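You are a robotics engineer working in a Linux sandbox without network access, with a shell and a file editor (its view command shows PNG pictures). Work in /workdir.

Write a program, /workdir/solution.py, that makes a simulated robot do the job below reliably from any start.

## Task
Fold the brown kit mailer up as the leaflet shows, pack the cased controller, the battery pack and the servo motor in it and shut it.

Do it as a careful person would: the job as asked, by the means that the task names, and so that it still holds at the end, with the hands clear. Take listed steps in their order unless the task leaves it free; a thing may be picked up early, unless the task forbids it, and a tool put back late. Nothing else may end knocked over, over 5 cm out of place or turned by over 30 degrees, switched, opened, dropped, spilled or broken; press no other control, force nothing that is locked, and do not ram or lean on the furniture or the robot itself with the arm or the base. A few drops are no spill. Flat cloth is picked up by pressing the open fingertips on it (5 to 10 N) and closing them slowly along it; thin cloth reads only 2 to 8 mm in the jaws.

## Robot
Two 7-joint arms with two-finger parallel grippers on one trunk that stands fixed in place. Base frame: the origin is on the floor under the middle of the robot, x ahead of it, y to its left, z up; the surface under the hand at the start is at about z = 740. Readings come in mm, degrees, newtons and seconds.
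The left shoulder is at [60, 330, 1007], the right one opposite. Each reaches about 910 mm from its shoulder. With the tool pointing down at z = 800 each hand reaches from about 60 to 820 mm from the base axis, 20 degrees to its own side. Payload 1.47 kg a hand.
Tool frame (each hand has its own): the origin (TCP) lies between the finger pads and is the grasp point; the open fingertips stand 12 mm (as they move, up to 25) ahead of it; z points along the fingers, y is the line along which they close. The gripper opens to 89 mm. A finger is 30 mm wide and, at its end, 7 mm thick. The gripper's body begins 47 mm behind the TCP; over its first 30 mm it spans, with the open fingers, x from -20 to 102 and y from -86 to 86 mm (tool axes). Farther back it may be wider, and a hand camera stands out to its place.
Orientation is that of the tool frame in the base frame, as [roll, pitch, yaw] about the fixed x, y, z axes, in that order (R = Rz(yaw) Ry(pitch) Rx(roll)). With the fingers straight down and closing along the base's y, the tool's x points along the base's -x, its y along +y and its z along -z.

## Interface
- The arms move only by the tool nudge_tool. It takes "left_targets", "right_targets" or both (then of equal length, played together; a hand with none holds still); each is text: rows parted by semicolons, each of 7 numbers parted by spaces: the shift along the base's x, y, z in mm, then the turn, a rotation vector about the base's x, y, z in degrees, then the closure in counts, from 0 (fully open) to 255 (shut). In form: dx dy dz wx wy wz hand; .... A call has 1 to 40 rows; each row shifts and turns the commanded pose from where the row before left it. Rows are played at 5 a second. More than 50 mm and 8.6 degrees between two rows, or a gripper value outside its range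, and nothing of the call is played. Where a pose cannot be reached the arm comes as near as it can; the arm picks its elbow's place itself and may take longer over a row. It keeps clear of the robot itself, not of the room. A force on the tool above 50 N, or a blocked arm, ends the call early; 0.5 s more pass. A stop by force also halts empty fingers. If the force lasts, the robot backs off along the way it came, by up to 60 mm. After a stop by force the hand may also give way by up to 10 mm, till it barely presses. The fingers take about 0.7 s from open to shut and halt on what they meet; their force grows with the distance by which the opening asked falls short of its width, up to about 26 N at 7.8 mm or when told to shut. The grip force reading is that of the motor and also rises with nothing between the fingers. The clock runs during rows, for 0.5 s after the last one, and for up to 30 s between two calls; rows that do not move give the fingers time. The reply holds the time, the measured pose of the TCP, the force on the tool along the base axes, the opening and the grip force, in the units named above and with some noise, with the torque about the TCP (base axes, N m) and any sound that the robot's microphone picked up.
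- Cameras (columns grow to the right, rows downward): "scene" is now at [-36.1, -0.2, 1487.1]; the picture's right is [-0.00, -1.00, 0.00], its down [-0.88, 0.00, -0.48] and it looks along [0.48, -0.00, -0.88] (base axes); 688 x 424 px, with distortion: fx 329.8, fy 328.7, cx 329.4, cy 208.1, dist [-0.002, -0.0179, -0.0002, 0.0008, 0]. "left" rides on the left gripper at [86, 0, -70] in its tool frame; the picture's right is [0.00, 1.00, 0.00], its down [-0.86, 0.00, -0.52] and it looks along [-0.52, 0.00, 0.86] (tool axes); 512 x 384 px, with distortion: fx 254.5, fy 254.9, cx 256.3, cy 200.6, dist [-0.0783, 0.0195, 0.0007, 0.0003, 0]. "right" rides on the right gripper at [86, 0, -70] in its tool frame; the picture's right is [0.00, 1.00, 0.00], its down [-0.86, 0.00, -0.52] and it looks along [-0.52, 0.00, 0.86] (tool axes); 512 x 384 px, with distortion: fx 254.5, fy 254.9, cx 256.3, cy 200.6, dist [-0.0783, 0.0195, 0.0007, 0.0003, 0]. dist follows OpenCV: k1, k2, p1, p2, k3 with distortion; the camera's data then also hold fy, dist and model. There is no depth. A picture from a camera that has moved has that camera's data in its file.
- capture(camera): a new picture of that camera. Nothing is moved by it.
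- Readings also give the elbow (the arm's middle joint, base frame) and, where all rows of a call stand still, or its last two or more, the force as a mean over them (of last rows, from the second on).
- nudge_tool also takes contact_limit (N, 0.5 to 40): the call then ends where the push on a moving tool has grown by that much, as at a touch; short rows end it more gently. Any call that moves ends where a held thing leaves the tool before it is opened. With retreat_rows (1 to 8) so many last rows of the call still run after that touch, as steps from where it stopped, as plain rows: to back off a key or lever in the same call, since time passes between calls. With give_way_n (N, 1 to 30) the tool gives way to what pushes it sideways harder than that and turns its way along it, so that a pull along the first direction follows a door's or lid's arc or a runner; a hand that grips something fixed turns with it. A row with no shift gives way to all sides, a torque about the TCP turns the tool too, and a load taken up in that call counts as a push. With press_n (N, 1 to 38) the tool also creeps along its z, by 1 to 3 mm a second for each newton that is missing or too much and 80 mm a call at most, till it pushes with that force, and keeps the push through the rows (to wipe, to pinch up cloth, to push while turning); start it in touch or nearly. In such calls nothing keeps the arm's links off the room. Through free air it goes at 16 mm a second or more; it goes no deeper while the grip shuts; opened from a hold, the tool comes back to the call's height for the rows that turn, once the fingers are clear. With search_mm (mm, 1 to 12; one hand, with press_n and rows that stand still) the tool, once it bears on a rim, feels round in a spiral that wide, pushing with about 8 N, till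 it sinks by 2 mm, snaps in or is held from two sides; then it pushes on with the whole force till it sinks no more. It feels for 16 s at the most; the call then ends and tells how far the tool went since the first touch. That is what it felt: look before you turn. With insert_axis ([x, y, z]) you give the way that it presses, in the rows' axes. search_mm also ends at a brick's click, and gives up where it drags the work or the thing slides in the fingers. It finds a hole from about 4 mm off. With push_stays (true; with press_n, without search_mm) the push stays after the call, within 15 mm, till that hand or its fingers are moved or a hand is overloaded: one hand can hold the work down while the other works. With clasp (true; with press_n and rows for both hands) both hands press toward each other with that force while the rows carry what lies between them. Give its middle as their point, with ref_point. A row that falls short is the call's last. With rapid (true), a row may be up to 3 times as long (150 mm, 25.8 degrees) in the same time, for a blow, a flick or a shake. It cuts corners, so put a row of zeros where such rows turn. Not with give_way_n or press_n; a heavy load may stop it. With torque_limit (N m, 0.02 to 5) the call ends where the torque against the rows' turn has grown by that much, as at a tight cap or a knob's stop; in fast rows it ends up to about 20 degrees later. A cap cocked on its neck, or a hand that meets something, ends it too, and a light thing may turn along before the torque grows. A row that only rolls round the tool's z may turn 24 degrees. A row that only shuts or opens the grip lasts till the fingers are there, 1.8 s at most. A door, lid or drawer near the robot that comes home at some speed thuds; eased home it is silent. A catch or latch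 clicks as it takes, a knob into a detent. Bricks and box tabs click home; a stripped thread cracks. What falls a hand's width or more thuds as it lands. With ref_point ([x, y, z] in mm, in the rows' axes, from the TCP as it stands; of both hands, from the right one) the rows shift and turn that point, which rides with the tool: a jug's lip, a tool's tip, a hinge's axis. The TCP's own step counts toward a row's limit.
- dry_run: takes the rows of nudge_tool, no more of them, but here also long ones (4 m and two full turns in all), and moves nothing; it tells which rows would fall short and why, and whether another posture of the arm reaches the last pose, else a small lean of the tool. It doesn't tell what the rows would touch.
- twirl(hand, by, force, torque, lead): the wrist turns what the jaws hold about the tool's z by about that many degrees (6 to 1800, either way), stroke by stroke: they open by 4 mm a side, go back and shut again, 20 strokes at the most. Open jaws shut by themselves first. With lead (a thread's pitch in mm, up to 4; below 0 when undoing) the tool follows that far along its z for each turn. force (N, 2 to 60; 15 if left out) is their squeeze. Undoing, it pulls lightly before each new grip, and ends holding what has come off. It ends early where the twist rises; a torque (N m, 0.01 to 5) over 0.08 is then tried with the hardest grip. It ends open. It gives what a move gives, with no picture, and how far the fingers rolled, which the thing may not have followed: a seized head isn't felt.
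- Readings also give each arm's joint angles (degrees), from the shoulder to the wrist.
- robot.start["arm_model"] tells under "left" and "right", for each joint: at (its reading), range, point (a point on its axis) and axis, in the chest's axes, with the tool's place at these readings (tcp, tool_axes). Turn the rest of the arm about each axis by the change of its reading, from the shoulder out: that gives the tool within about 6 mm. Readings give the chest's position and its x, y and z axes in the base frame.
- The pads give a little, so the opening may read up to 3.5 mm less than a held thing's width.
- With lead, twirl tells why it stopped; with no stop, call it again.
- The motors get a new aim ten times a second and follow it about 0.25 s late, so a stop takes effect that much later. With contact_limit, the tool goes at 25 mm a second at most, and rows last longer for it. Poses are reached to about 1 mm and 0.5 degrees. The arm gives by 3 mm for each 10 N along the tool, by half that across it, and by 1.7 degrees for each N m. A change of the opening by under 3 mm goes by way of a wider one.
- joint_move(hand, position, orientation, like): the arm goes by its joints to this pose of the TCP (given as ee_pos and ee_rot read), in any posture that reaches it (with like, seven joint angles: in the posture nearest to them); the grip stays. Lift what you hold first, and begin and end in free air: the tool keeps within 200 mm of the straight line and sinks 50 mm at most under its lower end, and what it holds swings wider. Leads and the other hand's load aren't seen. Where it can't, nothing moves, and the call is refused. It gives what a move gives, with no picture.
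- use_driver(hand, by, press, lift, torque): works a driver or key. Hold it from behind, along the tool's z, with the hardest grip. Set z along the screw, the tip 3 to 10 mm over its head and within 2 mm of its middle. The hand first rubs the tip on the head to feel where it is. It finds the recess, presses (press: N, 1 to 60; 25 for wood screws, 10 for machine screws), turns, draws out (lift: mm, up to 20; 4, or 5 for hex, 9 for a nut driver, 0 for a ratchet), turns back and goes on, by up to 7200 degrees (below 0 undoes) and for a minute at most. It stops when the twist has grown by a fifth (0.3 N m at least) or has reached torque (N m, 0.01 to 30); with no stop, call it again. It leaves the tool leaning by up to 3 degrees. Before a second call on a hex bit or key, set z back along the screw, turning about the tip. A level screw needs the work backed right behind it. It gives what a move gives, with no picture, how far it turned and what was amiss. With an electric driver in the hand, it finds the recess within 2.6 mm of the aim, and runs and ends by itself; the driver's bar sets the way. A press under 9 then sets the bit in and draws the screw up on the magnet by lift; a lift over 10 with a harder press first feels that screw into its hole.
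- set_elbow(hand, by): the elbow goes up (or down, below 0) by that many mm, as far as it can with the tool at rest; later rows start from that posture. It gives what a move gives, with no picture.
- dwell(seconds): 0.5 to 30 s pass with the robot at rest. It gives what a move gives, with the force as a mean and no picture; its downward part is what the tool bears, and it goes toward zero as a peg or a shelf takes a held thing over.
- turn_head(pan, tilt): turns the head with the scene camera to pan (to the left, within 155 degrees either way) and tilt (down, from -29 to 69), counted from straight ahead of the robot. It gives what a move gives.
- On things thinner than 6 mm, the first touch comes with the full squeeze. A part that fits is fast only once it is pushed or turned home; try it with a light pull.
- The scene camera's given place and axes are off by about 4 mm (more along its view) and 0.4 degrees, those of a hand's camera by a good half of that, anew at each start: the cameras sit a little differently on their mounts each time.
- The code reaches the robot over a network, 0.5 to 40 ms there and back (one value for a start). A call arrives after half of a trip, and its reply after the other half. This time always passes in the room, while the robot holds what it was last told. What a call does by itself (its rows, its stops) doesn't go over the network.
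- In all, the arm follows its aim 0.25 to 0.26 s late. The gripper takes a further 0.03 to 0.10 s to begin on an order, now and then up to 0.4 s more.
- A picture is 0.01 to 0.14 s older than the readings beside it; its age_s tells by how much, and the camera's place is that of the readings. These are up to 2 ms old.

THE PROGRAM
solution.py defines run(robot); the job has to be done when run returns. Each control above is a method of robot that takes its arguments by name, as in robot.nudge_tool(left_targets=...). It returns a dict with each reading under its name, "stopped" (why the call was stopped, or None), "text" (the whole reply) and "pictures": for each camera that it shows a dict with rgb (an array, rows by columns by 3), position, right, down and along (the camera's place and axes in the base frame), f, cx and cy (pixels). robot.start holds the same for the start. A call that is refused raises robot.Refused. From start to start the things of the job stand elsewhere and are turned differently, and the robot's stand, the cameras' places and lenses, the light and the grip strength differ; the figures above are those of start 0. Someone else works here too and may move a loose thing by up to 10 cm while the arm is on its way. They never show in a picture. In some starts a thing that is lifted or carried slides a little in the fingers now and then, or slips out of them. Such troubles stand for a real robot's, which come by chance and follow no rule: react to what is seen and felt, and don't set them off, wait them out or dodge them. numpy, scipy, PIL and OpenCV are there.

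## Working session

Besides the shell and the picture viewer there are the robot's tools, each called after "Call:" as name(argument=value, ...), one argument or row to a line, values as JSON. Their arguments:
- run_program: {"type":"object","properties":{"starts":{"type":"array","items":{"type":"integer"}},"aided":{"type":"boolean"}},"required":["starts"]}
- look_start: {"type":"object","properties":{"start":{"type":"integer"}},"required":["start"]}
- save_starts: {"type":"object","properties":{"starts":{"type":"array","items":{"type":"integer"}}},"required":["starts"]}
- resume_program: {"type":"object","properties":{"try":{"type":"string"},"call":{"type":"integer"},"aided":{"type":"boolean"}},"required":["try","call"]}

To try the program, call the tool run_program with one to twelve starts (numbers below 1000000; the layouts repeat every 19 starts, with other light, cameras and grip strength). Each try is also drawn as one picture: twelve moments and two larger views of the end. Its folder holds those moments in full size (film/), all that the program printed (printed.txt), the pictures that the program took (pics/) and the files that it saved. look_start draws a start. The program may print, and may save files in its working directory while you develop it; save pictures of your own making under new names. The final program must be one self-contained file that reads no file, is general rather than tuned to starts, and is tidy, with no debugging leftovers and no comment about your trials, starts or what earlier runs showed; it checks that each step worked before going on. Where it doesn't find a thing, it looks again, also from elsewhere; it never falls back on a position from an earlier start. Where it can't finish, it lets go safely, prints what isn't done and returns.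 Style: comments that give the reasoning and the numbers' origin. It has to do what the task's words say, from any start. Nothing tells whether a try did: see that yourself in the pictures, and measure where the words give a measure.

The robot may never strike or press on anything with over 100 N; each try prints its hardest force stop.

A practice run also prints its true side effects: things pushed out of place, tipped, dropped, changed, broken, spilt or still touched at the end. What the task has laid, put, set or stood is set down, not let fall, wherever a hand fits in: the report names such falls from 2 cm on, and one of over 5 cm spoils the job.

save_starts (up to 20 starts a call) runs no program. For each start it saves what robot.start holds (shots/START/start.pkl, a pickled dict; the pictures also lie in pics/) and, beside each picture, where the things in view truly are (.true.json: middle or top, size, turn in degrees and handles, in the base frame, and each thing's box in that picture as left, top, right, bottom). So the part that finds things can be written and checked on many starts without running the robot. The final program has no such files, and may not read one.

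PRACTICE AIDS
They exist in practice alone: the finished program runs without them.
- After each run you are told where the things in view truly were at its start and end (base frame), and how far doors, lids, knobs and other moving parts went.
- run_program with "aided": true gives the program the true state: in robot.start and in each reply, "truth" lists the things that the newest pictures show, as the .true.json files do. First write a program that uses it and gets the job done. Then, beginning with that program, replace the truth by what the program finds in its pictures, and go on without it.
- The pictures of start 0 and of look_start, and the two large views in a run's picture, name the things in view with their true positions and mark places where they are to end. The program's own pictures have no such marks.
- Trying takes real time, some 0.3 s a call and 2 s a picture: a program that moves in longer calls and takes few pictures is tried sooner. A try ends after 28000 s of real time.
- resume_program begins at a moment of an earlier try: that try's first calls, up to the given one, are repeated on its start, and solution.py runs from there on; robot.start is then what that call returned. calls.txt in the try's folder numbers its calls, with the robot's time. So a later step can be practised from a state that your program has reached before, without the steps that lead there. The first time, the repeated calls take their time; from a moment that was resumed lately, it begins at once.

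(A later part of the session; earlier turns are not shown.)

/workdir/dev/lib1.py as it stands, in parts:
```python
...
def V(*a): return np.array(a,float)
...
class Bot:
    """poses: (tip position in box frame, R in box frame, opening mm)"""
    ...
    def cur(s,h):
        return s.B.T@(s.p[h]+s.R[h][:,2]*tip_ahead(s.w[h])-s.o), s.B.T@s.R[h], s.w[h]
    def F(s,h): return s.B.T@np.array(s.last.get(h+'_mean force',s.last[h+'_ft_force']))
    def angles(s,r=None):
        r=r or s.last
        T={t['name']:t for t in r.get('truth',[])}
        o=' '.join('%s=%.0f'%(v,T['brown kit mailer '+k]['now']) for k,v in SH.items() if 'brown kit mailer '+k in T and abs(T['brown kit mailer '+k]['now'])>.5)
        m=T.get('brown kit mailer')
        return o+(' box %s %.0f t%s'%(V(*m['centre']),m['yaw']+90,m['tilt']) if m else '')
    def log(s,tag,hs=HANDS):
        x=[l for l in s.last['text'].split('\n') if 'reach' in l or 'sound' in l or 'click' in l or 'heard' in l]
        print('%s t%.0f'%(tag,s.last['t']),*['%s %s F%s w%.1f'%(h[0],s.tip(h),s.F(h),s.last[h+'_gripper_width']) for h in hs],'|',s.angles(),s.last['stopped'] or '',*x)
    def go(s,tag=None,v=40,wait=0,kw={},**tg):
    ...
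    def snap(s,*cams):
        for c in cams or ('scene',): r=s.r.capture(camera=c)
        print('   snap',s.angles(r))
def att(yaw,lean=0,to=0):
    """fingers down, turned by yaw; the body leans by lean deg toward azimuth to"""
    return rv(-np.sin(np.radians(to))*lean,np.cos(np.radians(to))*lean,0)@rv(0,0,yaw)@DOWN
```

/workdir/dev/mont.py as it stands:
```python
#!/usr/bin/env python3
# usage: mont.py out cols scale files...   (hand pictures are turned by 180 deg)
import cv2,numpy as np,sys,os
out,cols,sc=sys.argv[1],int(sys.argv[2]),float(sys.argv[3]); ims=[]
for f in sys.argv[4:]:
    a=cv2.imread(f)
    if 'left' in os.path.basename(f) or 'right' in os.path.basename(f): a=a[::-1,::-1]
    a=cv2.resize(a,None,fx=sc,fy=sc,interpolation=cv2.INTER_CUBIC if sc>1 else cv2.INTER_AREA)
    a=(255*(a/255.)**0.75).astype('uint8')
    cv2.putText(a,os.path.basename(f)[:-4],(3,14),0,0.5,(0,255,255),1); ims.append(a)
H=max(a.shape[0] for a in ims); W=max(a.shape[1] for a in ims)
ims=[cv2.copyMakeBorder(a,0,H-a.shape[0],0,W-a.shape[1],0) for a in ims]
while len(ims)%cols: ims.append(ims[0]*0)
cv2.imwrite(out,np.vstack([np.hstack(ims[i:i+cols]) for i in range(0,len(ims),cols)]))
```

Call:
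run_program(
  starts=[1],
  aided=true,
)

```text
start 1: the program ran to its end; ended at 46 s after 31 calls; force stops 0; side effects: kit box is still touched; picture: runs/003_start1/film.png
truly, at the start (base frame, mm): brown kit mailer middle [374.0, -22.0, 741.0], turned -85.0 degrees; cased controller middle [415.0, -422.0, 749.0], turned -131.0 degrees; brown kit mailer inside top [378.0, -22.0, 743.0], turned -85.0 degrees; battery pack middle [544.0, 235.0, 748.0], turned -180.0 degrees; servo motor middle [409.0, 290.0, 750.0], turned 101.0 degrees; brown kit mailer right wall top middle [388.0, -193.0, 741.0], turned to 0.0 degrees (shut 90.0, open 0.0); brown kit mailer right outer wall middle [385.0, -158.0, 741.0], turned to -0.0 degrees (shut 90.0, open 0.0); brown kit mailer right back ear middle [471.0, -139.0, 741.0], turned to 0.0 degrees (shut 90.0, open 0.0); brown kit mailer right inner wall middle [391.0, -228.0, 741.0], turned to 0.0 degrees (shut 90.0, open 0.0); brown kit mailer left inner wall middle [356.0, 184.0, 741.0], turned to 0.0 degrees (shut 90.0, open 0.0); brown kit mailer left wall top middle [359.0, 149.0, 741.0], turned to 0.0 degrees (shut 90.0, open 0.0); brown kit mailer left back ear middle [450.0, 110.0, 741.0], turned to 0.0 degrees (shut 90.0, open 0.0); brown kit mailer left outer wall middle [362.0, 113.0, 741.0], turned to -0.0 degrees (shut 90.0, open 0.0); brown kit mailer right front ear middle [297.0, -154.0, 741.0], turned to -0.0 degrees (shut 90.0, open 0.0); brown kit mailer left lid wing middle [540.0, 108.0, 741.0], turned to 0.0 degrees (shut 90.0, open 0.0); brown kit mailer right lid wing middle [559.0, -123.0, 741.0], turned to 0.0 degrees (shut 90.0, open 0.0)
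truly, at the end (base frame, mm): brown kit mailer middle [374.0, -22.0, 741.0], turned -85.0 degrees; cased controller middle [415.0, -422.0, 749.0], turned -131.0 degrees; brown kit mailer inside top [378.0, -22.0, 743.0], turned -85.0 degrees; battery pack middle [544.0, 235.0, 748.0], turned -180.0 degrees; brown kit mailer left outer wall middle [362.0, 114.0, 741.0], turned to 0.0 degrees (shut 90.0, open 0.0); brown kit mailer front wall middle [285.0, -30.0, 742.0], turned to 0.0 degrees (shut 90.0, open 0.0); brown kit mailer left back ear middle [450.0, 110.0, 742.0], turned to 0.0 degrees (shut 90.0, open 0.0); brown kit mailer left wall top middle [359.0, 149.0, 742.0], turned to -0.0 degrees (shut 90.0, open 0.0); brown kit mailer right front ear middle [297.0, -154.0, 742.0], turned to 0.0 degrees (shut 90.0, open 0.0); brown kit mailer left front ear middle [276.0, 95.0, 742.0], turned to 0.0 degrees (shut 90.0, open 0.0); brown kit mailer left inner wall middle [356.0, 184.0, 742.0], turned to -0.0 degrees (shut 90.0, open 0.0); brown kit mailer back wall middle [463.0, -14.0, 741.0], turned to 0.0 degrees (shut 90.0, open 0.0); brown kit mailer left lid wing middle [540.0, 109.0, 742.0], turned to 0.0 degrees (shut 90.0, open 0.0); brown kit mailer right outer wall middle [385.0, -157.0, 742.0], turned to 0.0 degrees (shut 90.0, open 0.0); brown kit mailer lid middle [550.0, -7.0, 742.0], turned to -0.0 degrees (shut 90.0, open 0.0); brown kit mailer right back ear middle [472.0, -139.0, 742.0], turned to -0.0 degrees (shut 90.0, open 0.0)
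truly, parts that move: brown kit mailer right wall top turns from 90 (shut) to 0 (open) degrees: 0 at the start, 0 to 0 on the way, 0 at the end; brown kit mailer right outer wall turns from 90 (shut) to 0 (open) degrees: -0 at the start, -0 to -0 on the way, 0 at the end; brown kit mailer right back ear turns from 90 (shut) to 0 (open) degrees: 0 at the start, 0 to 0 on the way, -0 at the end; brown kit mailer right inner wall turns from 90 (shut) to 0 (open) degrees: 0 at the start, 0 to 0 on the way, 0 at the end; brown kit mailer left inner wall turns from 90 (shut) to 0 (open) degrees: 0 at the start, 0 to 0 on the way, -0 at the end; brown kit mailer left wall top turns from 90 (shut) to 0 (open) degrees: 0 at the start, 0 to 0 on the way, -0 at the end; brown kit mailer left back ear turns from 90 (shut) to 0 (open) degrees: 0 at the start, 0 to 0 on the way, 0 at the end; brown kit mailer left outer wall turns from 90 (shut) to 0 (open) degrees: -0 at the start, -0 to -0 on the way, 0 at the end
[ 0.1  0.2 -0.1] w0.2 |  box [374. -22. 741.] 5 t0 
press t18 l [20.6 84.7  8.2] F[-1.   0.3  5.8] w0.0 r [-134.6  -41.5   20.8] F[0.  0.1 0.2] w0.2 |  box [374. -22. 741.] 5 t0 
touchR t23 l [20.8 84.5  8.5] F[0.3 0.4 3.5] w0.0 r [-135.1  -41.9    0. ] F[1.1 0.6 0.6] w0.2 |  box [374. -22. 741.] 5 t0 stopped in row 23 (right hand): the force on the tool changed by as much as was asked; the commanded pose now lies on the row's line, as far along as the tool got
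still t24 l [20.8 84.5  8.5] F[ 0.1 -0.2  2.5] w0.0 r [-135.1  -41.9    0. ] F[ 0.1 -0.   0.5] w0.2 |  box [374. -22. 741.] 5 t0 
z t25 l [20.8 84.5  8.5] F[ 0.3 -0.4  2.5] w0.0 r [-134.7  -39.7    0.1] F[ 0.2  0.  -0.2] w0.2 |  box [374. -22. 741.] 5 t0 
z t27 l [20.8 84.5  8.5] F[ 0.3 -0.2  2.5] w0.0 r [-134.7  -39.7    0.1] F[-0.2 -0.1 -0.1] w0.2 |  box [374. -22. 741.] 5 t0 
z t28 l [20.8 84.5  8.5] F[ 0.2 -0.2  2.8] w0.0 r [-134.4  -39.5    1.4] F[ 0.  -0.1 -0.1] w0.2 |  box [374. -22. 741.] 5 t0 
x t29 l [20.8 84.5  8.5] F[ 0.1 -0.1  2.6] w0.0 r [-129.   -40.8    1.3] F[0.2 0.1 0.2] w0.2 |  box [374. -22. 741.] 5 t0 
x t30 l [20.8 84.5  8.5] F[-0.1 -0.3  2.4] w0.0 r [-128.9  -40.1    1.3] F[-0.1  0.2  0.1] w0.2 |  box [374. -22. 741.] 5 t0 
x t32 l [20.8 84.5  8.5] F[ 0.1 -0.1  2.9] w0.0 r [-127.5  -39.7    1.5] F[-0.4 -0.1  1.2] w0.2 |  box [374. -22. 741.] 5 t0 
x t33 l [20.9 84.6  8.5] F[0.5 0.  2.5] w0.0 r [-127.1  -39.4    1.4] F[-2.3 -0.2  3.7] w0.2 |  box [374. -22. 741.] 5 t0 
x t34 l [20.9 84.6  8.6] F[0.7 0.  2.5] w0.0 r [-126.7  -39.4    1.6] F[-2.7 -0.8  5.2] w0.2 |  box [374. -22. 741.] 5 t0 
a3 t36 l [20.9 84.6  8.5] F[0.3 0.1 2.4] w0.0 r [-126.6  -40.3    3.6] F[ 0.  -0.   0.3] w0.2 |  box [374. -22. 741.] 5 t0 
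a6 t37 l [20.8 84.6  8.5] F[0.6 0.2 2.7] w0.0 r [-126.4  -39.3    7.1] F[-0.2 -0.4 -0.2] w0.2 |  box [374. -22. 741.] 5 t0 
a10 t39 l [20.8 84.6  8.5] F[0.2 0.1 2.4] w0.0 r [-125.3  -39.3   11.3] F[-0.1 -0.5 -0.1] w0.2 |  box [374. -22. 741.] 5 t0 
a15 t40 l [20.8 84.6  8.5] F[0.2 0.3 2.8] w0.0 r [-123.5  -40.4   17.5] F[0.1 0.  0.2] w0.2 |  box [374. -22. 741.] 5 t0 
a20 t42 l [20.8 84.6  8.5] F[0.3 0.2 2.8] w0.0 r [-122.2  -39.7   22.6] F[-0.2 -0.1  0.3] w0.2 |  box [374. -22. 741.] 5 t0 
a30 t44 l [20.8 84.6  8.5] F[0.2 0.4 2.6] w0.0 r [-118.   -39.7   32.9] F[ 0.1  0.2 -0. ] w0.2 |  box [374. -22. 741.] 5 t0 
a40 t46 l [20.8 84.6  8.5] F[0.2 0.1 2.7] w0.0 r [-110.9  -39.2   41.4] F[-0.  -0.2  0. ] w0.2 |  box [374. -22. 741.] 5 t0 
   snap  box [374. -22. 741.] 5 t0
```

```bash
cd /workdir/runs/003_start1; head -8 printed.txt; ls pics | grep png; ../../dev/mont.py /tmp/l.png 2 1.3 $(ls pics/*.png | tail -5 | grep -v 010_scene)
```

```text
up t1 l [ -1.2 199.4 229.5] F[ 0.1 -0.   0.1] w0.0 r [ -50.4 -199.7  228.1] F[0.9 0.  0.9] w0.2 |  box [374. -22. 741.] 5 t0 
[-15.6, -35.0, 35.1, 137.7, 20.3, 73.1, 103.2] [8.0, -35.6, 10.1, 143.6, 6.3, 71.7, 99.2]
   snap  box [374. -22. 741.] 5 t0
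above t12 l [21.4 84.9 20.8] F[ 0.2 -0.2 -0.4] w0.0 r [-134.5  -41.6   20.7] F[ 0.   0.5 -0.4] w0.2 |  box [374. -22. 741.] 5 t0 
   snap  box [374. -22. 741.] 5 t0
touchL t15 l [20.5 84.5  8.9] F[ 1.6 -0.7  1.4] w0.0 r [-134.5  -41.5   20.8] F[-0.4 -0.6  0.4] w0.2 |  box [374. -22. 741.] 5 t0 stopped in row 15 (left hand): the force on the tool changed by as much as was asked; the commanded pose now lies on the row's line, as far along as the tool got
still t16 l [20.5 84.6  8.9] F[ 0.3 -0.2  1.2] w0.0 r [-134.5  -41.5   20.7] F[ 0.1  0.2 -0.1] w0.2 |  box [374. -22. 741.] 5 t0 
press t18 l [20.6 84.7  8.2] F[-1.   0.3  5.8] w0.0 r [-134.6  -41.5   20.8] F[0.  0.1 0.2] w0.2 |  box [374. -22. 741.] 5 t0 
000_left.png
000_right.png
000_scene.png
004_scene.png
005_left.png
006_right.png
008_scene.png
009_right.png
036_scene.png
037_right.png
038_left.png
```

View /tmp/l.png

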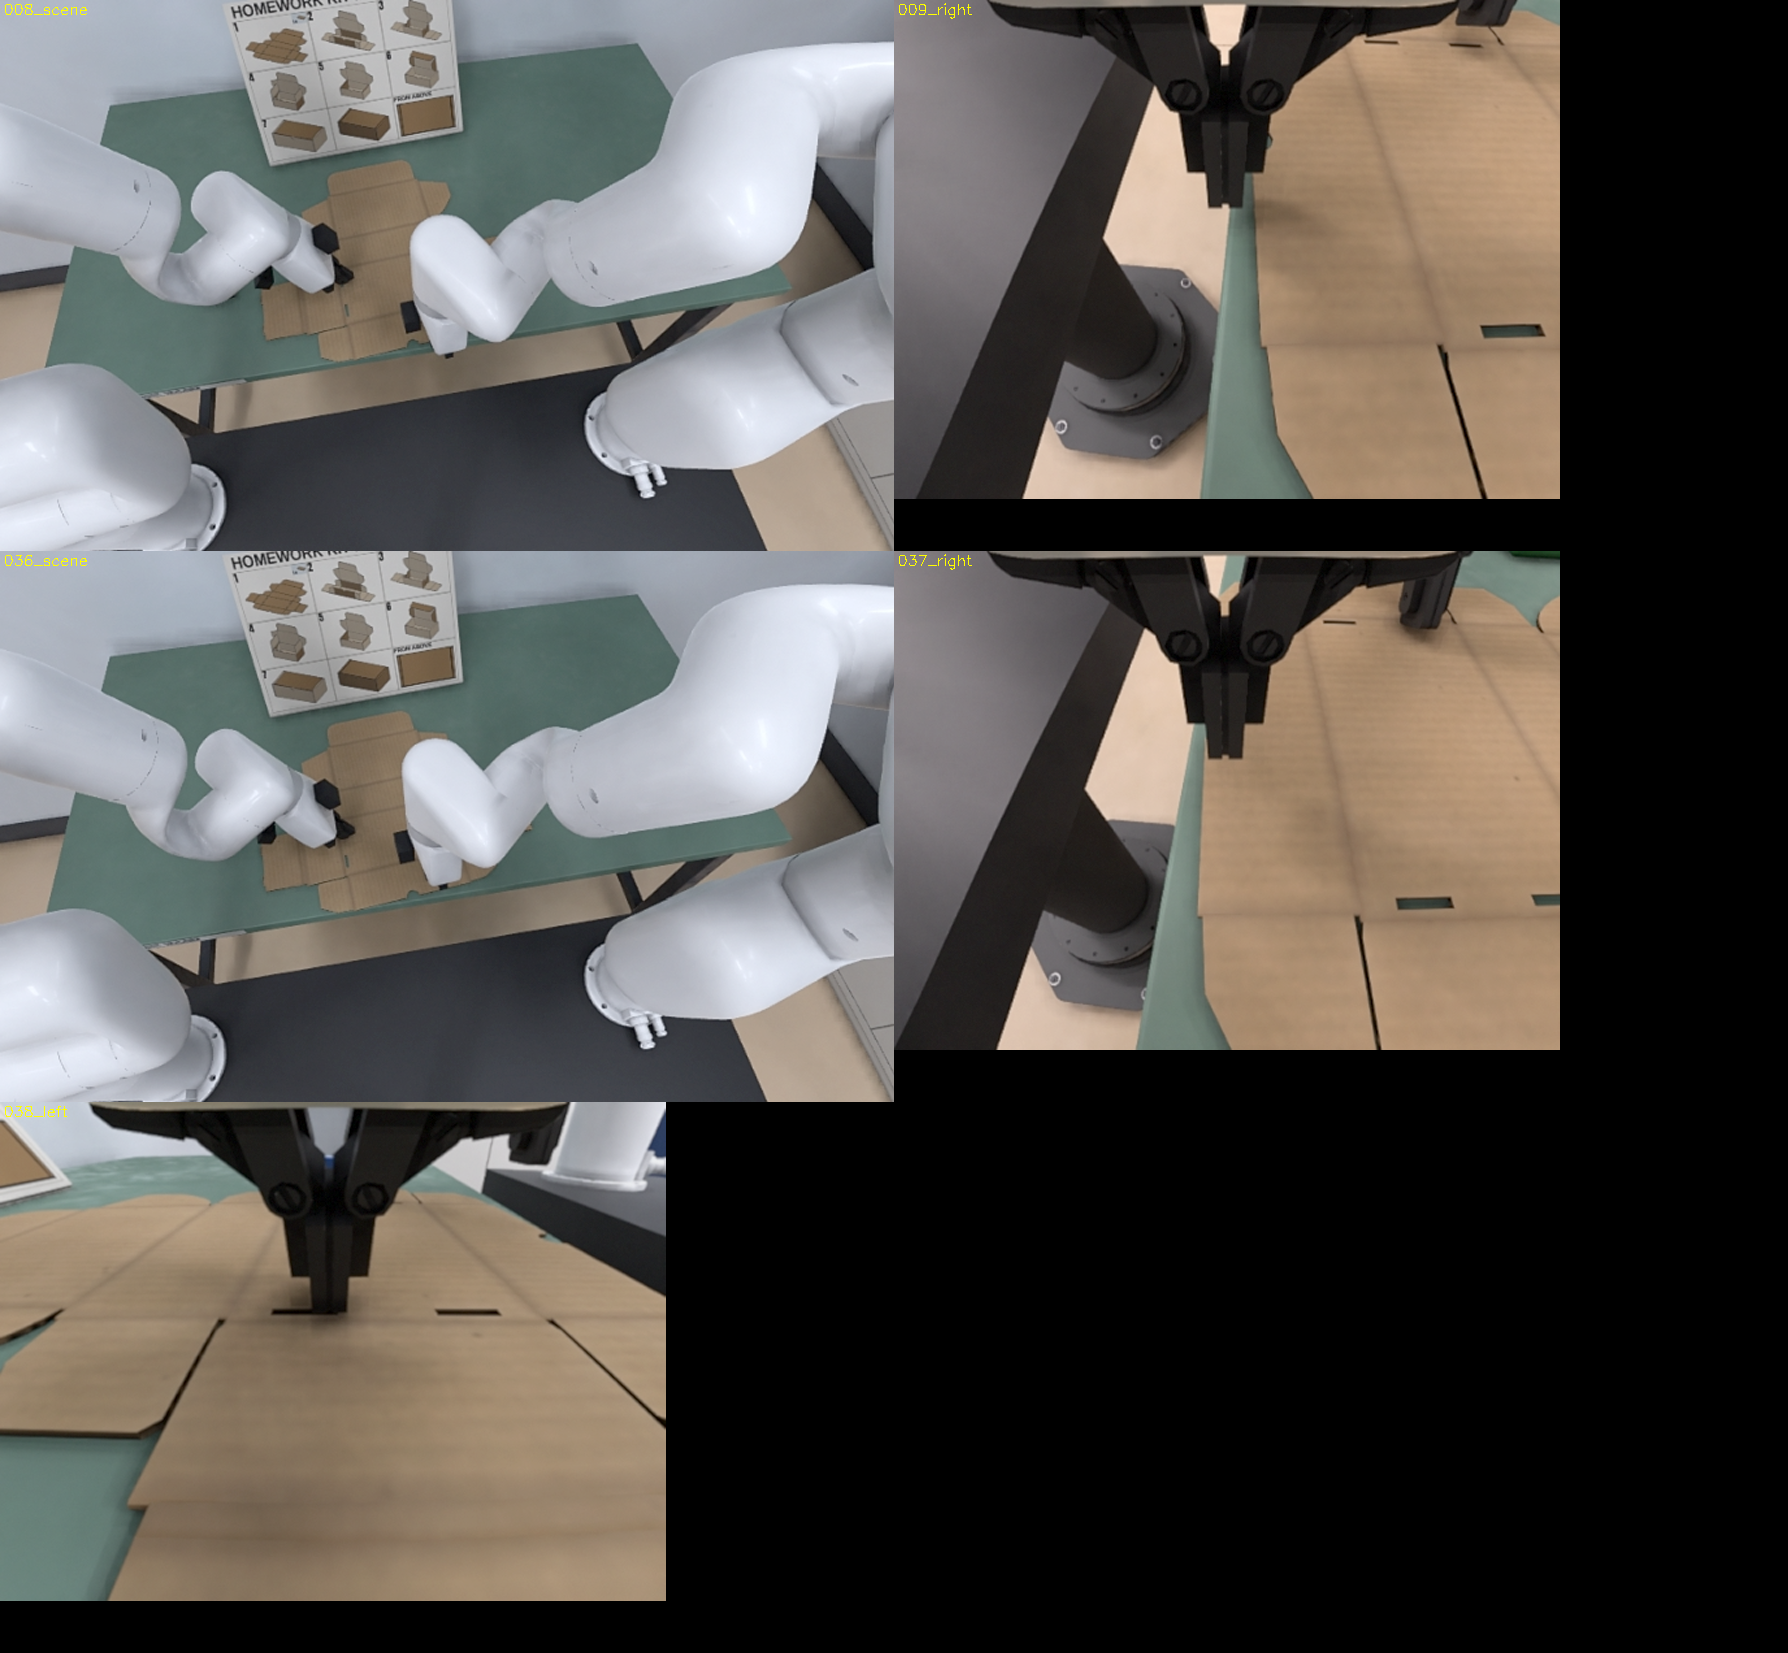

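```bash
cd /workdir; cat > dev/e2.py <<'E'
def run(robot):
    b=Bot(robot)
    RL=att(270,25,90)
    b.go('above',left=(V(20,85,12),RL,0),right=(V(-135,-40,20),att(-270),0),wait=2)
    b.go('press',left=(None,None,0),wait=8,kw=dict(press_n=15,push_stays=True))
    b.snap('right')
    for name,w,lean in (('closed0',0,0),('closed4',0,4),('open4',89,4)):
        print('==',name)
        RR=att(-270,lean,180)
        off=RR@V(0,1,0); off=off*np.sign(off[0])*(-7 if w==0 else 44.5)   # from working edge to tip middle
        def P(x,z): return (V(x,-40,z)+off,RR,w)
        b.go(right=[(b.cur('right')[0]+V(0,0,20),None,None),P(-125,30),P(-125,5)],wait=2)
        b.go('down',right=P(-125,-0.8),v=2,wait=2)
        for x in (-123,-121.5,-120.5,-119.5,-118.5): b.go('x%.1f'%x,right=P(x,-0.5),wait=2)
        for a in (1,2,4,6,10,15,20,30):
            r=62.0; c,s_=np.cos(np.radians(a)),np.sin(np.radians(a))
            b.go('a%d'%a,right=P(-56.5-r*c,-.5+r*s_),wait=2,v=2)
        if 'F=' in b.angles(): break
    b.snap('scene','right')
E
cat dev/lib1.py dev/e2.py > solution.py; head -8 runs/003_start1/calls.txt
```

```text
1 1.3 s nudge_tool
2 9.2 s nudge_tool
3 9.2 s capture
4 9.2 s capture
5 9.2 s capture
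6 11.5 s nudge_tool
7 11.5 s capture
8 11.5 s capture
```

Call:
resume_program(
  try="003_start1",
  call=6,
  aided=true,
)

```text
start 1: the program ran to its end; ended at 77 s after 50 calls; force stops 1, the hardest at 50 N; side effects: kit box is still touched; picture: runs/004_start1/film.png
truly, at the start (base frame, mm): brown kit mailer middle [374.0, -22.0, 741.0], turned -85.0 degrees; cased controller middle [415.0, -422.0, 749.0], turned -131.0 degrees; brown kit mailer inside top [378.0, -22.0, 743.0], turned -85.0 degrees; battery pack middle [544.0, 235.0, 748.0], turned -180.0 degrees; servo motor middle [409.0, 290.0, 750.0], turned 101.0 degrees; brown kit mailer right wall top middle [388.0, -193.0, 741.0], turned to 0.0 degrees (shut 90.0, open 0.0); brown kit mailer right outer wall middle [385.0, -158.0, 741.0], turned to -0.0 degrees (shut 90.0, open 0.0); brown kit mailer right back ear middle [471.0, -139.0, 741.0], turned to 0.0 degrees (shut 90.0, open 0.0); brown kit mailer right inner wall middle [391.0, -228.0, 741.0], turned to 0.0 degrees (shut 90.0, open 0.0); brown kit mailer left inner wall middle [356.0, 184.0, 741.0], turned to 0.0 degrees (shut 90.0, open 0.0); brown kit mailer left wall top middle [359.0, 149.0, 741.0], turned to 0.0 degrees (shut 90.0, open 0.0); brown kit mailer left back ear middle [450.0, 110.0, 741.0], turned to 0.0 degrees (shut 90.0, open 0.0); brown kit mailer left outer wall middle [362.0, 113.0, 741.0], turned to -0.0 degrees (shut 90.0, open 0.0); brown kit mailer right front ear middle [297.0, -154.0, 741.0], turned to -0.0 degrees (shut 90.0, open 0.0); brown kit mailer left lid wing middle [540.0, 108.0, 741.0], turned to 0.0 degrees (shut 90.0, open 0.0); brown kit mailer right lid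 wing middle [559.0, -123.0, 741.0], turned to 0.0 degrees (shut 90.0, open 0.0)
truly, at the end (base frame, mm): brown kit mailer middle [378.0, -23.0, 741.0], turned -84.0 degrees; cased controller middle [415.0, -422.0, 749.0], turned -131.0 degrees; brown kit mailer inside top [382.0, -23.0, 743.0], turned -84.0 degrees; battery pack middle [544.0, 235.0, 748.0], turned -180.0 degrees; servo motor middle [409.0, 290.0, 750.0], turned 101.0 degrees; brown kit mailer left outer wall middle [363.0, 112.0, 742.0], turned to 0.0 degrees (shut 90.0, open 0.0); brown kit mailer front wall middle [290.0, -33.0, 742.0], turned to 0.0 degrees (shut 90.0, open 0.0); brown kit mailer left back ear middle [451.0, 111.0, 742.0], turned to 0.0 degrees (shut 90.0, open 0.0); brown kit mailer left wall top middle [359.0, 148.0, 742.0], turned to -0.0 degrees (shut 90.0, open 0.0); brown kit mailer right front ear middle [305.0, -157.0, 742.0], turned to -0.0 degrees (shut 90.0, open 0.0); brown kit mailer left front ear middle [277.0, 91.0, 742.0], turned to 0.0 degrees (shut 90.0, open 0.0); brown kit mailer left inner wall middle [355.0, 183.0, 742.0], turned to -0.0 degrees (shut 90.0, open 0.0); brown kit mailer back wall middle [467.0, -13.0, 741.0], turned to 0.0 degrees (shut 90.0, open 0.0); brown kit mailer right outer wall middle [393.0, -158.0, 742.0], turned to 0.0 degrees (shut 90.0, open 0.0); brown kit mailer right wall top middle [397.0, -194.0, 742.0], turned to -0.0 degrees (shut 90.0, open 0.0); brown kit mailer left lid wing middle [540.0, 112.0, 742.0], turned to 0.0 degrees (shut 90.0, open 0.0)
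truly, parts that move: brown kit mailer right wall top turns from 90 (shut) to 0 (open) degrees: 0 at the start, 0 to 0 on the way, -0 at the end; brown kit mailer right outer wall turns from 90 (shut) to 0 (open) degrees: -0 at the start, -0 to -0 on the way, 0 at the end; brown kit mailer right back ear turns from 90 (shut) to 0 (open) degrees: 0 at the start, 0 to 0 on the way, 0 at the end; brown kit mailer right inner wall turns from 90 (shut) to 0 (open) degrees: 0 at the start, 0 to 0 on the way, 0 at the end; brown kit mailer left inner wall turns from 90 (shut) to 0 (open) degrees: 0 at the start, 0 to 0 on the way, -0 at the end; brown kit mailer left wall top turns from 90 (shut) to 0 (open) degrees: 0 at the start, 0 to 0 on the way, -0 at the end; brown kit mailer left back ear turns from 90 (shut) to 0 (open) degrees: 0 at the start, 0 to 0 on the way, 0 at the end; brown kit mailer left outer wall turns from 90 (shut) to 0 (open) degrees: -0 at the start, -0 to -0 on the way, 0 at the end
.0 r [-131.5  -39.2   -0.1] F[-11.6   4.2  -0.8] w2.4 |  box [378. -23. 741.] 6 t0 
a6 t50 l [22.1 82.3  8.5] F[ 0.6 -0.1  4. ] w0.0 r [-125.2  -40.     4.7] F[ 0.2 -0.   0.3] w0.0 |  box [378. -23. 741.] 6 t0 
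a10 t51 l [22.1 82.3  8.5] F[0.1 0.1 3.7] w0.0 r [-124.6  -39.6    8.8] F[-0.3  0.1 -0.1] w0.0 |  box [378. -23. 741.] 6 t0 
a15 t53 l [22.1 82.3  8.4] F[0.2 0.  3.8] w0.0 r [-123.3  -40.1   15.2] F[-0.2 -0.2 -0.1] w0.0 |  box [378. -23. 741.] 6 t0 
a20 t54 l [22.1 82.3  8.4] F[0.2 0.1 3.7] w0.0 r [-121.6  -40.8   19.5] F[ 0.   0.  -0.3] w0.0 |  box [378. -23. 741.] 6 t0 
a30 t56 l [22.1 82.3  8.5] F[0.3 0.2 4.1] w0.0 r [-117.   -40.1   29.4] F[ 0.1 -0.1 -0. ] w0.0 |  box [378. -23. 741.] 6 t0 
== open4
down t60 l [22.  82.3  8.5] F[ 0.2 -0.1  3.8] w0.0 r [-79.7 -39.9   2.3] F[-2.6 -2.4  8.7] w89.0 |  box [378. -23. 741.] 6 t0 
x-123.0 t61 l [22.  82.3  8.5] F[0.2 0.3 3.7] w0.0 r [-78.9 -39.5   2.7] F[-4.3 -2.3  9.8] w89.0 |  box [378. -23. 741.] 6 t0 
x-121.5 t62 l [22.  82.3  8.5] F[0.3 0.1 4.1] w0.0 r [-78.7 -39.2   2.5] F[-5.4 -4.6 12.5] w89.0 |  box [378. -23. 741.] 6 t0 
x-120.5 t63 l [22.  82.3  8.5] F[0.5 0.2 4.2] w0.0 r [-76.6 -39.3   2.9] F[-3.1 -0.9  5.8] w88.7 |  box [378. -23. 741.] 6 t0 
x-119.5 t64 l [22.  82.3  8.5] F[0.4 0.3 4.1] w0.0 r [-76.3 -39.2   2.9] F[-4.7 -1.5  8.8] w89.2 |  box [378. -23. 741.] 6 t0 
x-118.5 t65 l [22.  82.3  8.5] F[0.1 0.4 4.5] w0.0 r [-72.7 -39.4   3.3] F[-0.8 -0.6  3.3] w88.9 |  box [378. -23. 741.] 6 t0 
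a1 t66 l [22.  82.3  8.5] F[0.2 0.3 3.7] w0.0 r [-72.7 -39.4   3.3] F[-0.4 -0.4  3.5] w88.9 |  box [378. -23. 741.] 6 t0 
a2 t67 l [22.  82.3  8.5] F[ 0.3 -0.   4.4] w0.0 r [-73.3 -40.1   4.2] F[-0.3 -0.1  0.2] w88.9 |  box [378. -23. 741.] 6 t0 
a4 t69 l [22.  82.3  8.5] F[-0.5  0.2  4.1] w0.0 r [-73.2 -40.2   6.4] F[-0.1  0.1  0.2] w88.9 |  box [378. -23. 741.] 6 t0 
a6 t70 l [22.  82.3  8.5] F[-0.2 -0.2  4. ] w0.0 r [-73.5 -39.7   8.8] F[ 0.   0.1 -0. ] w88.9 |  box [378. -23. 741.] 6 t0 
a10 t71 l [22.  82.3  8.5] F[0.  0.2 4. ] w0.0 r [-72.5 -39.8  13.2] F[ 0.2  0.  -0.1] w88.9 |  box [378. -23. 741.] 6 t0 
a15 t73 l [22.  82.3  8.5] F[0.1 0.1 3.8] w0.0 r [-71.7 -39.9  19. ] F[-0.2 -0.   0.2] w88.9 |  box [378. -23. 741.] 6 t0 
a20 t74 l [22.  82.3  8.5] F[0.4 0.4 4.3] w0.0 r [-70.2 -39.8  23.7] F[0.1 0.3 0.1] w88.9 |  box [378. -23. 741.] 6 t0 
a30 t76 l [22.  82.3  8.5] F[0.1 0.  4. ] w0.0 r [-65.8 -39.7  33.7] F[-0. -0.  0.] w88.9 |  box [378. -23. 741.] 6 t0 
   snap  box [378. -23. 741.] 6 t0
```

```bash
cd /workdir/runs/004_start1; head -30 printed.txt | cut -c1-330
```

```text
above t13 l [19.5 85.2 11.6] F[0. 0. 0.] w0.0 r [-136.1  -39.2   19.9] F[-0.1 -0.2 -0.2] w0.1 |  box [374. -22. 741.] 5 t0 
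press t15 l [21.4 83.1  7.4] F[-1.6  4.4 12.2] w0.0 r [-136.2  -39.2   19.9] F[ 0.1 -0.   0. ] w0.1 |  box [374. -23. 741.] 5 t0 
   snap  box [374. -23. 741.] 5 t0
== closed0
down t18 l [21.6 82.6  7.5] F[-1.1  4.5 13.1] w0.0 r [-133.2  -37.9   -0.2] F[-2.  -0.9  4.5] w0.1 |  box [374. -23. 741.] 5 t0 
x-123.0 t19 l [21.6 82.6  7.5] F[-1.1  4.3 13.7] w0.0 r [-131.5  -37.9    0. ] F[-1.8 -0.6  4.7] w0.1 |  box [374. -23. 741.] 5 t0 
x-121.5 t20 l [21.6 82.6  7.5] F[-0.9  4.3 12.9] w0.0 r [-130.4  -37.7    0. ] F[-3.3 -0.1  5.3] w0.1 |  box [374. -23. 741.] 5 t0 
x-120.5 t21 l [21.7 82.5  8.5] F[-0.7  4.3 13.4] w0.0 r [-128.9  -37.8    0.2] F[-4.3 -0.7  7.9] w0.1 |  box [374. -23. 741.] 5 t0 stopped in row 3 (right hand): the force on the tool passed its limit at 50 N (the readings are from after the stop); the commanded pose is now the measured one
x-119.5 t22 l [21.8 82.3  8.6] F[-0.3  0.3  3.5] w0.0 r [-127.   -39.5    0. ] F[-2.4  0.9  3.9] w0.1 |  box [376. -23. 741.] 5 t0 
x-118.5 t24 l [22.  82.3  8.6] F[0.4 0.5 3.6] w0.0 r [-125.5  -40.4    0. ] F[-2.4  1.2  4.5] w0.1 |  box [377. -24. 741.] 6 t0 
a1 t25 l [22.  82.3  8.6] F[0.3 0.5 3.5] w0.0 r [-125.8  -40.6    0. ] F[-0.3 -0.3  0.7] w0.1 |  box [377. -24. 741.] 6 t0 
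a2 t26 l [22.  82.3  8.6] F[0.3 0.4 3.3] w0.0 r [-125.6  -39.3    1.1] F[-0.4  0.3  0.3] w0.1 |  box [377. -24. 741.] 6 t0 
a4 t27 l [22.  82.3  8.6] F[ 0.3 -0.1  3.1] w0.0 r [-125.7  -40.4    3.5] F[-0.  -0.1  0.5] w0.1 |  box [377. -24. 741.] 6 t0 
a6 t28 l [22.  82.3  8.6] F[0.2 0.2 3.4] w0.0 r [-125.6  -39.2    5.4] F[ 0.1  0.2 -0.1] w0.1 |  box [377. -24. 741.] 6 t0 
a10 t30 l [22.  82.3  8.6] F[ 0.  -0.1  3.5] w0.0 r [-125.1  -39.6    9.6] F[ 0.1 -0.1  0.3] w0.1 |  box [377. -24. 741.] 6 t0 
a15 t31 l [22.  82.3  8.6] F[ 0.5 -0.1  3.2] w0.0 r [-123.8  -39.7   14.6] F[-0.1  0.3  0.1] w0.1 |  box [377. -24. 741.] 6 t0 
a20 t33 l [22.  82.3  8.6] F[-0.2  0.   3.6] w0.0 r [-122.   -40.6   19.8] F[ 0.   0.1 -0.1] w0.1 |  box [377. -24. 741.] 6 t0 
a30 t35 l [22.  82.3  8.6] F[0.1 0.5 3.2] w0.0 r [-117.   -40.6   29.7] F[-0.   0.2  0. ] w0.1 |  box [377. -24. 741.] 6 t0 
== closed4
down t38 l [21.9 82.3  8.5] F[-0.2  0.6  3.7] w0.0 r [-132.8  -39.7   -0. ] F[-1.3 -0.9  4.2] w0.1 |  box [377. -24. 741.] 6 t0 
x-123.0 t39 l [21.9 82.3  8.5] F[0.1 0.7 3.4] w0.0 r [-132.5  -39.7   -0.1] F[-5.8 -0.7  7.3] w0.8 |  box [377. -24. 741.] 6 t0 
x-121.5 t40 l [21.9 82.3  8.6] F[0.1 0.8 3.3] w0.0 r [-132.1  -39.8    0.1] F[-10.6  -2.4  12.5] w1.1 |  box [377. -24. 741.] 6 t0 
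x-120.5 t41 l [21.9 82.2  8.6] F[-0.1  0.4  3.5] w0.0 r [-132.1  -39.8    0. ] F[-11.8  -2.6  13.6] w1.7 |  box [377. -24. 741.] 6 t0 
x-119.5 t43 l [21.9 82.2  8.6] F[0.2 0.5 2.9] w0.0 r [-132.6  -39.6   -0.8] F[-18.   -2.7  17.6] w3.0 |  box [377. -24. 741.] 6 t0 
x-118.5 t44 l [22.1 82.3  8.6] F[0.4 0.2 3.3] w0.0 r [-130.2  -39.3    0. ] F[-15.4  -1.5  18.3] w4.9 |  box [378. -23. 741.] 6 t0 
a1 t46 l [22.1 82.3  8.6] F[0.6 0.  3.1] w0.0 r [-130.3  -39.3    0. ] F[-14.8   0.2  13.9] w4.9 |  box [378. -23. 741.] 6 t0 
a2 t47 l [22.1 82.3  8.6] F[ 0.5 -0.   3.7] w0.0 r [-130.4  -39.4    0. ] F[-13.7  -0.6  10.8] w4.9 |  box [378. -23. 741.] 6 t0 
a4 t48 l [22.1 82.3  8.5] F[0.6 0.  3.6] w0.0 r [-131.5  -39.2   -0.1] F[-11.6   4.2  -0.8] w2.4 |  box [378. -23. 741.] 6 t0 
a6 t50 l [22.1 82.3  8.5] F[ 0.6 -0.1  4. ] w0.0 r [-125.2  -40.     4.7] F[ 0.2 -0.   0.3] w0.0 |  box [378. -23. 741.] 6 t0 
a10 t51 l [22.1 82.3  8.5] F[0.1 0.1 3.7] w0.0 r [-124.6  -39.6    8.8] F[-0.3  0.1 -0.1] w0.0 |  box [378. -23. 741.] 6 t0 
```

```bash
cd /workdir; sed -i "s/s.last\['stopped'\] or ''/(s.last['stopped'] or '')[:85]/" dev/lib1.py; cat > dev/e2.py <<'E'
def run(robot):
    b=Bot(robot)
    RL=att(270,25,90)
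    b.go('above',left=(V(0,60,12),RL,70),right=(V(0,-230,40),att(-180),89),wait=2)
    b.go('press',left=(None,None,70),wait=8,kw=dict(press_n=20,push_stays=True,insert_axis=[0,0,-1]))
    b.snap('right')
    for name,w,lean in (('open4',89,4),('closed0',0,0),):
        print('==',name)
        RR=att(-180,lean,-90)
        off=RR@V(0,1,0); off=off*np.sign(off[1])*(-7 if w==0 else 44.5)   # from working edge to tip middle
        def P(y,z): return (V(0,y,z)+off,RR,w)
        b.go(right=[(b.cur('right')[0]+V(0,0,20),None,None),P(-243,30),P(-243,3)],wait=2)
        b.go('down',right=P(-243,0.3),v=1,wait=2)
        for x in (-241,-240,-239,-238,-237,-236):
            b.go('x%.1f'%x,right=P(x,0.3),wait=2)
            if b.F('right')[1]<-6: break
        for a in (1,2,4,6,10,15,20,30,40):
            r=-x-175.2; c,s_=np.cos(np.radians(a)),np.sin(np.radians(a))
            b.go('a%d'%a,right=P(-175.2-r*c,.3+r*s_),wait=2,v=2)
            if a>=6 and 'ri=' not in b.angles(): break
        if 'ri=' in b.angles(): break
    b.snap('scene','right')
E
cat dev/lib1.py dev/e2.py > solution.py
```

```text
(no output)
```

Call:
resume_program(
  try="003_start1",
  call=6,
  aided=true,
)

```text
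start 1: the program ran to its end; ended at 40 s after 22 calls; force stops 0; side effects: kit box is still touched; kit box right inner is still touched; picture: runs/005_start1/film.png
truly, at the start (base frame, mm): brown kit mailer middle [374.0, -22.0, 741.0], turned -85.0 degrees; cased controller middle [415.0, -422.0, 749.0], turned -131.0 degrees; brown kit mailer inside top [378.0, -22.0, 743.0], turned -85.0 degrees; battery pack middle [544.0, 235.0, 748.0], turned -180.0 degrees; servo motor middle [409.0, 290.0, 750.0], turned 101.0 degrees; brown kit mailer right wall top middle [388.0, -193.0, 741.0], turned to 0.0 degrees (shut 90.0, open 0.0); brown kit mailer right outer wall middle [385.0, -158.0, 741.0], turned to -0.0 degrees (shut 90.0, open 0.0); brown kit mailer right back ear middle [471.0, -139.0, 741.0], turned to 0.0 degrees (shut 90.0, open 0.0); brown kit mailer right inner wall middle [391.0, -228.0, 741.0], turned to 0.0 degrees (shut 90.0, open 0.0); brown kit mailer left inner wall middle [356.0, 184.0, 741.0], turned to 0.0 degrees (shut 90.0, open 0.0); brown kit mailer left wall top middle [359.0, 149.0, 741.0], turned to 0.0 degrees (shut 90.0, open 0.0); brown kit mailer left back ear middle [450.0, 110.0, 741.0], turned to 0.0 degrees (shut 90.0, open 0.0); brown kit mailer left outer wall middle [362.0, 113.0, 741.0], turned to -0.0 degrees (shut 90.0, open 0.0); brown kit mailer right front ear middle [297.0, -154.0, 741.0], turned to -0.0 degrees (shut 90.0, open 0.0); brown kit mailer left lid wing middle [540.0, 108.0, 741.0], turned to 0.0 degrees (shut 90.0, open 0.0); brown kit mailer right lid wing middle [559.0, -123.0, 741.0], turned to 0.0 degrees (shut 90.0, open 0.0)
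truly, at the end (base frame, mm): brown kit mailer middle [374.0, -22.0, 741.0], turned -85.0 degrees; cased controller middle [415.0, -422.0, 749.0], turned -131.0 degrees; brown kit mailer inside top [378.0, -22.0, 743.0], turned -85.0 degrees; battery pack middle [544.0, 235.0, 748.0], turned -180.0 degrees; servo motor middle [409.0, 290.0, 750.0], turned 101.0 degrees; brown kit mailer right inner wall middle [390.0, -222.0, 762.0], turned to 21.6 degrees (shut 90.0, open 0.0); brown kit mailer right wall top middle [388.0, -193.0, 742.0], turned to 14.6 degrees (shut 90.0, open 0.0); brown kit mailer right outer wall middle [385.0, -157.0, 741.0], turned to -0.0 degrees (shut 90.0, open 0.0); brown kit mailer left outer wall middle [362.0, 114.0, 741.0], turned to 0.0 degrees (shut 90.0, open 0.0); brown kit mailer left front ear middle [276.0, 96.0, 742.0], turned to 0.0 degrees (shut 90.0, open 0.0); brown kit mailer left wall top middle [360.0, 149.0, 742.0], turned to -0.0 degrees (shut 90.0, open 0.0); brown kit mailer left back ear middle [451.0, 110.0, 741.0], turned to 0.0 degrees (shut 90.0, open 0.0); brown kit mailer front wall middle [285.0, -29.0, 742.0], turned to 0.0 degrees (shut 90.0, open 0.0); brown kit mailer back wall middle [463.0, -15.0, 741.0], turned to 0.0 degrees (shut 90.0, open 0.0); brown kit mailer right back ear middle [471.0, -139.0, 742.0], turned to -0.0 degrees (shut 90.0, open 0.0); brown kit mailer right front ear middle [297.0, -154.0, 742.0], turned to 0.0 degrees (shut 90.0, open 0.0)
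truly, parts that move: brown kit mailer right wall top turns from 90 (shut) to 0 (open) degrees: 0 at the start, 0 to 14.6 on the way, 14.6 at the end; brown kit mailer right outer wall turns from 90 (shut) to 0 (open) degrees: -0 at the start, -0 to 0.7 on the way, -0 at the end; brown kit mailer right back ear turns from 90 (shut) to 0 (open) degrees: 0 at the start, 0 to 0 on the way, -0 at the end; brown kit mailer right inner wall turns from 90 (shut) to 0 (open) degrees: 0 at the start, 0 to 21.6 on the way, 21.6 at the end; brown kit mailer left inner wall turns from 90 (shut) to 0 (open) degrees: 0 at the start, 0 to 0 on the way, -0 at the end; brown kit mailer left wall top turns from 90 (shut) to 0 (open) degrees: 0 at the start, 0 to 0 on the way, -0 at the end; brown kit mailer left back ear turns from 90 (shut) to 0 (open) degrees: 0 at the start, 0 to 0 on the way, 0 at the end; brown kit mailer left outer wall turns from 90 (shut) to 0 (open) degrees: -0 at the start, -0 to -0 on the way, 0 at the end
] F[-0.  -0.1  0.1] w70.4 r [  -1.2 -229.    37.6] F[ 0.1 -0.   0.1] w88.6 |  box [374. -22. 741.] 5 t0 
press t17 l [-0.4 59.   8.8] F[-2.5  2.2 18.2] w72.4 r [  -1.7 -228.7   37.8] F[-0.1  0.1  0. ] w88.6 |  box [374. -22. 741.] 5 t0 
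   snap  box [374. -22. 741.] 5 t0
== open4
down t20 l [-0.4 59.   8.8] F[-2.6  2.2 19.6] w72.4 r [  -1.  -197.7    2.8] F[-2.  -0.3  4.3] w89.1 |  box [374. -22. 741.] 5 t0 
x-241.0 t22 l [-0.4 59.   8.8] F[-2.4  2.5 19.1] w72.4 r [  -0.8 -196.7    3. ] F[-0.8 -1.9  3.5] w88.9 |  box [374. -22. 741.] 5 t0 
x-240.0 t23 l [-0.3 59.   8.8] F[-2.2  2.1 19.3] w72.4 r [  -0.7 -195.4    3.1] F[-0.6 -1.8  3.3] w88.9 |  box [374. -22. 741.] 5 t0 
x-239.0 t24 l [-0.4 59.   8.8] F[-2.2  1.9 19.1] w72.4 r [  -0.9 -193.7    3. ] F[-0.1 -1.6  3. ] w88.9 |  box [374. -22. 741.] 5 t0 
x-238.0 t25 l [-0.3 59.   8.8] F[-2.4  2.2 19.1] w72.4 r [  -0.8 -193.5    3. ] F[-0.3 -2.1  3.1] w88.9 |  box [374. -22. 741.] 5 t0 
x-237.0 t26 l [-0.4 58.9  8.8] F[-2.5  2.5 19.2] w72.4 r [  -0.8 -193.4    3. ] F[ 1.2 -5.   2.7] w88.9 |  box [374. -22. 741.] 5 t0 
x-236.0 t27 l [-0.3 59.   8.8] F[-2.4  2.4 19.1] w72.4 r [  -0.8 -193.3    2.9] F[ 0.7 -6.9  3. ] w89.0 |  box [374. -22. 741.] 5 t0 
a1 t28 l [-0.4 59.   8.8] F[-2.8  2.5 19.5] w72.4 r [  -0.8 -193.3    3.1] F[ 1.3 -7.3  1.3] w89.0 |  box [374. -22. 741.] 5 t0 
a2 t29 l [-0.3 59.   8.8] F[-2.2  2.7 19.2] w72.4 r [  -1.1 -193.3    4.2] F[ 1.2 -7.5 -0.2] w89.0 |  box [374. -22. 741.] 5 t0 
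a4 t30 l [-0.3 59.   8.8] F[-2.7  2.7 19.4] w72.4 r [  -1.1 -193.3    5.8] F[ 0.5 -6.7  0.2] w88.9 | rt=1 ri=1 box [374. -22. 741.] 5 t0 
a6 t32 l [-0.3 59.   8.8] F[-2.6  2.6 19.3] w72.4 r [  -1.  -193.     8.3] F[ 0.4 -6.5  0.4] w88.9 | rt=2 ri=2 box [374. -22. 741.] 5 t0 
a10 t33 l [-0.3 59.1  8.8] F[-2.5  3.  19.5] w72.4 r [  -1.1 -192.3   13.7] F[ 1.2 -6.7  0.6] w89.1 | rt=4 ri=4 box [374. -22. 741.] 5 t0 
a15 t35 l [-0.5 59.1  8.8] F[-2.4  2.6 19.2] w72.4 r [  -1.1 -191.4   18.2] F[ 1.6 -7.2  0.9] w89.1 | rt=6 ri=7 box [374. -22. 741.] 5 t0 
a20 t36 l [-0.5 59.1  8.8] F[-2.3  2.8 19.2] w72.4 r [  -1.3 -190.2   23.3] F[-0.1 -6.   1. ] w89.1 | ro=1 rt=8 ri=8 box [374. -22. 741.] 5 t0 
a30 t38 l [-0.5 59.1  8.8] F[-2.6  2.7 19.4] w72.4 r [  -1.5 -185.4   33.9] F[ 1.4 -6.6  1.7] w89.1 | rt=14 ri=14 box [374. -22. 741.] 5 t0 
a40 t40 l [-0.4 59.2  8.8] F[-2.4  2.9 19.2] w72.4 r [  -1.1 -180.2   41.8] F[-1.5 -8.4  4. ] w89.1 | rt=15 ri=22 box [374. -22. 741.] 5 t0 
   snap rt=15 ri=22 box [374. -22. 741.] 5 t0
```

```bash
cd /workdir/runs/005_start1; head -22 printed.txt | cut -c1-330
```

```text
above t15 l [-1.2 58.9 11.4] F[-0.  -0.1  0.1] w70.4 r [  -1.2 -229.    37.6] F[ 0.1 -0.   0.1] w88.6 |  box [374. -22. 741.] 5 t0 
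press t17 l [-0.4 59.   8.8] F[-2.5  2.2 18.2] w72.4 r [  -1.7 -228.7   37.8] F[-0.1  0.1  0. ] w88.6 |  box [374. -22. 741.] 5 t0 
   snap  box [374. -22. 741.] 5 t0
== open4
down t20 l [-0.4 59.   8.8] F[-2.6  2.2 19.6] w72.4 r [  -1.  -197.7    2.8] F[-2.  -0.3  4.3] w89.1 |  box [374. -22. 741.] 5 t0 
x-241.0 t22 l [-0.4 59.   8.8] F[-2.4  2.5 19.1] w72.4 r [  -0.8 -196.7    3. ] F[-0.8 -1.9  3.5] w88.9 |  box [374. -22. 741.] 5 t0 
x-240.0 t23 l [-0.3 59.   8.8] F[-2.2  2.1 19.3] w72.4 r [  -0.7 -195.4    3.1] F[-0.6 -1.8  3.3] w88.9 |  box [374. -22. 741.] 5 t0 
x-239.0 t24 l [-0.4 59.   8.8] F[-2.2  1.9 19.1] w72.4 r [  -0.9 -193.7    3. ] F[-0.1 -1.6  3. ] w88.9 |  box [374. -22. 741.] 5 t0 
x-238.0 t25 l [-0.3 59.   8.8] F[-2.4  2.2 19.1] w72.4 r [  -0.8 -193.5    3. ] F[-0.3 -2.1  3.1] w88.9 |  box [374. -22. 741.] 5 t0 
x-237.0 t26 l [-0.4 58.9  8.8] F[-2.5  2.5 19.2] w72.4 r [  -0.8 -193.4    3. ] F[ 1.2 -5.   2.7] w88.9 |  box [374. -22. 741.] 5 t0 
x-236.0 t27 l [-0.3 59.   8.8] F[-2.4  2.4 19.1] w72.4 r [  -0.8 -193.3    2.9] F[ 0.7 -6.9  3. ] w89.0 |  box [374. -22. 741.] 5 t0 
a1 t28 l [-0.4 59.   8.8] F[-2.8  2.5 19.5] w72.4 r [  -0.8 -193.3    3.1] F[ 1.3 -7.3  1.3] w89.0 |  box [374. -22. 741.] 5 t0 
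a2 t29 l [-0.3 59.   8.8] F[-2.2  2.7 19.2] w72.4 r [  -1.1 -193.3    4.2] F[ 1.2 -7.5 -0.2] w89.0 |  box [374. -22. 741.] 5 t0 
a4 t30 l [-0.3 59.   8.8] F[-2.7  2.7 19.4] w72.4 r [  -1.1 -193.3    5.8] F[ 0.5 -6.7  0.2] w88.9 | rt=1 ri=1 box [374. -22. 741.] 5 t0 
a6 t32 l [-0.3 59.   8.8] F[-2.6  2.6 19.3] w72.4 r [  -1.  -193.     8.3] F[ 0.4 -6.5  0.4] w88.9 | rt=2 ri=2 box [374. -22. 741.] 5 t0 
a10 t33 l [-0.3 59.1  8.8] F[-2.5  3.  19.5] w72.4 r [  -1.1 -192.3   13.7] F[ 1.2 -6.7  0.6] w89.1 | rt=4 ri=4 box [374. -22. 741.] 5 t0 
a15 t35 l [-0.5 59.1  8.8] F[-2.4  2.6 19.2] w72.4 r [  -1.1 -191.4   18.2] F[ 1.6 -7.2  0.9] w89.1 | rt=6 ri=7 box [374. -22. 741.] 5 t0 
a20 t36 l [-0.5 59.1  8.8] F[-2.3  2.8 19.2] w72.4 r [  -1.3 -190.2   23.3] F[-0.1 -6.   1. ] w89.1 | ro=1 rt=8 ri=8 box [374. -22. 741.] 5 t0 
a30 t38 l [-0.5 59.1  8.8] F[-2.6  2.7 19.4] w72.4 r [  -1.5 -185.4   33.9] F[ 1.4 -6.6  1.7] w89.1 | rt=14 ri=14 box [374. -22. 741.] 5 t0 
a40 t40 l [-0.4 59.2  8.8] F[-2.4  2.9 19.2] w72.4 r [  -1.1 -180.2   41.8] F[-1.5 -8.4  4. ] w89.1 | rt=15 ri=22 box [374. -22. 741.] 5 t0 
   snap rt=15 ri=22 box [374. -22. 741.] 5 t0
```

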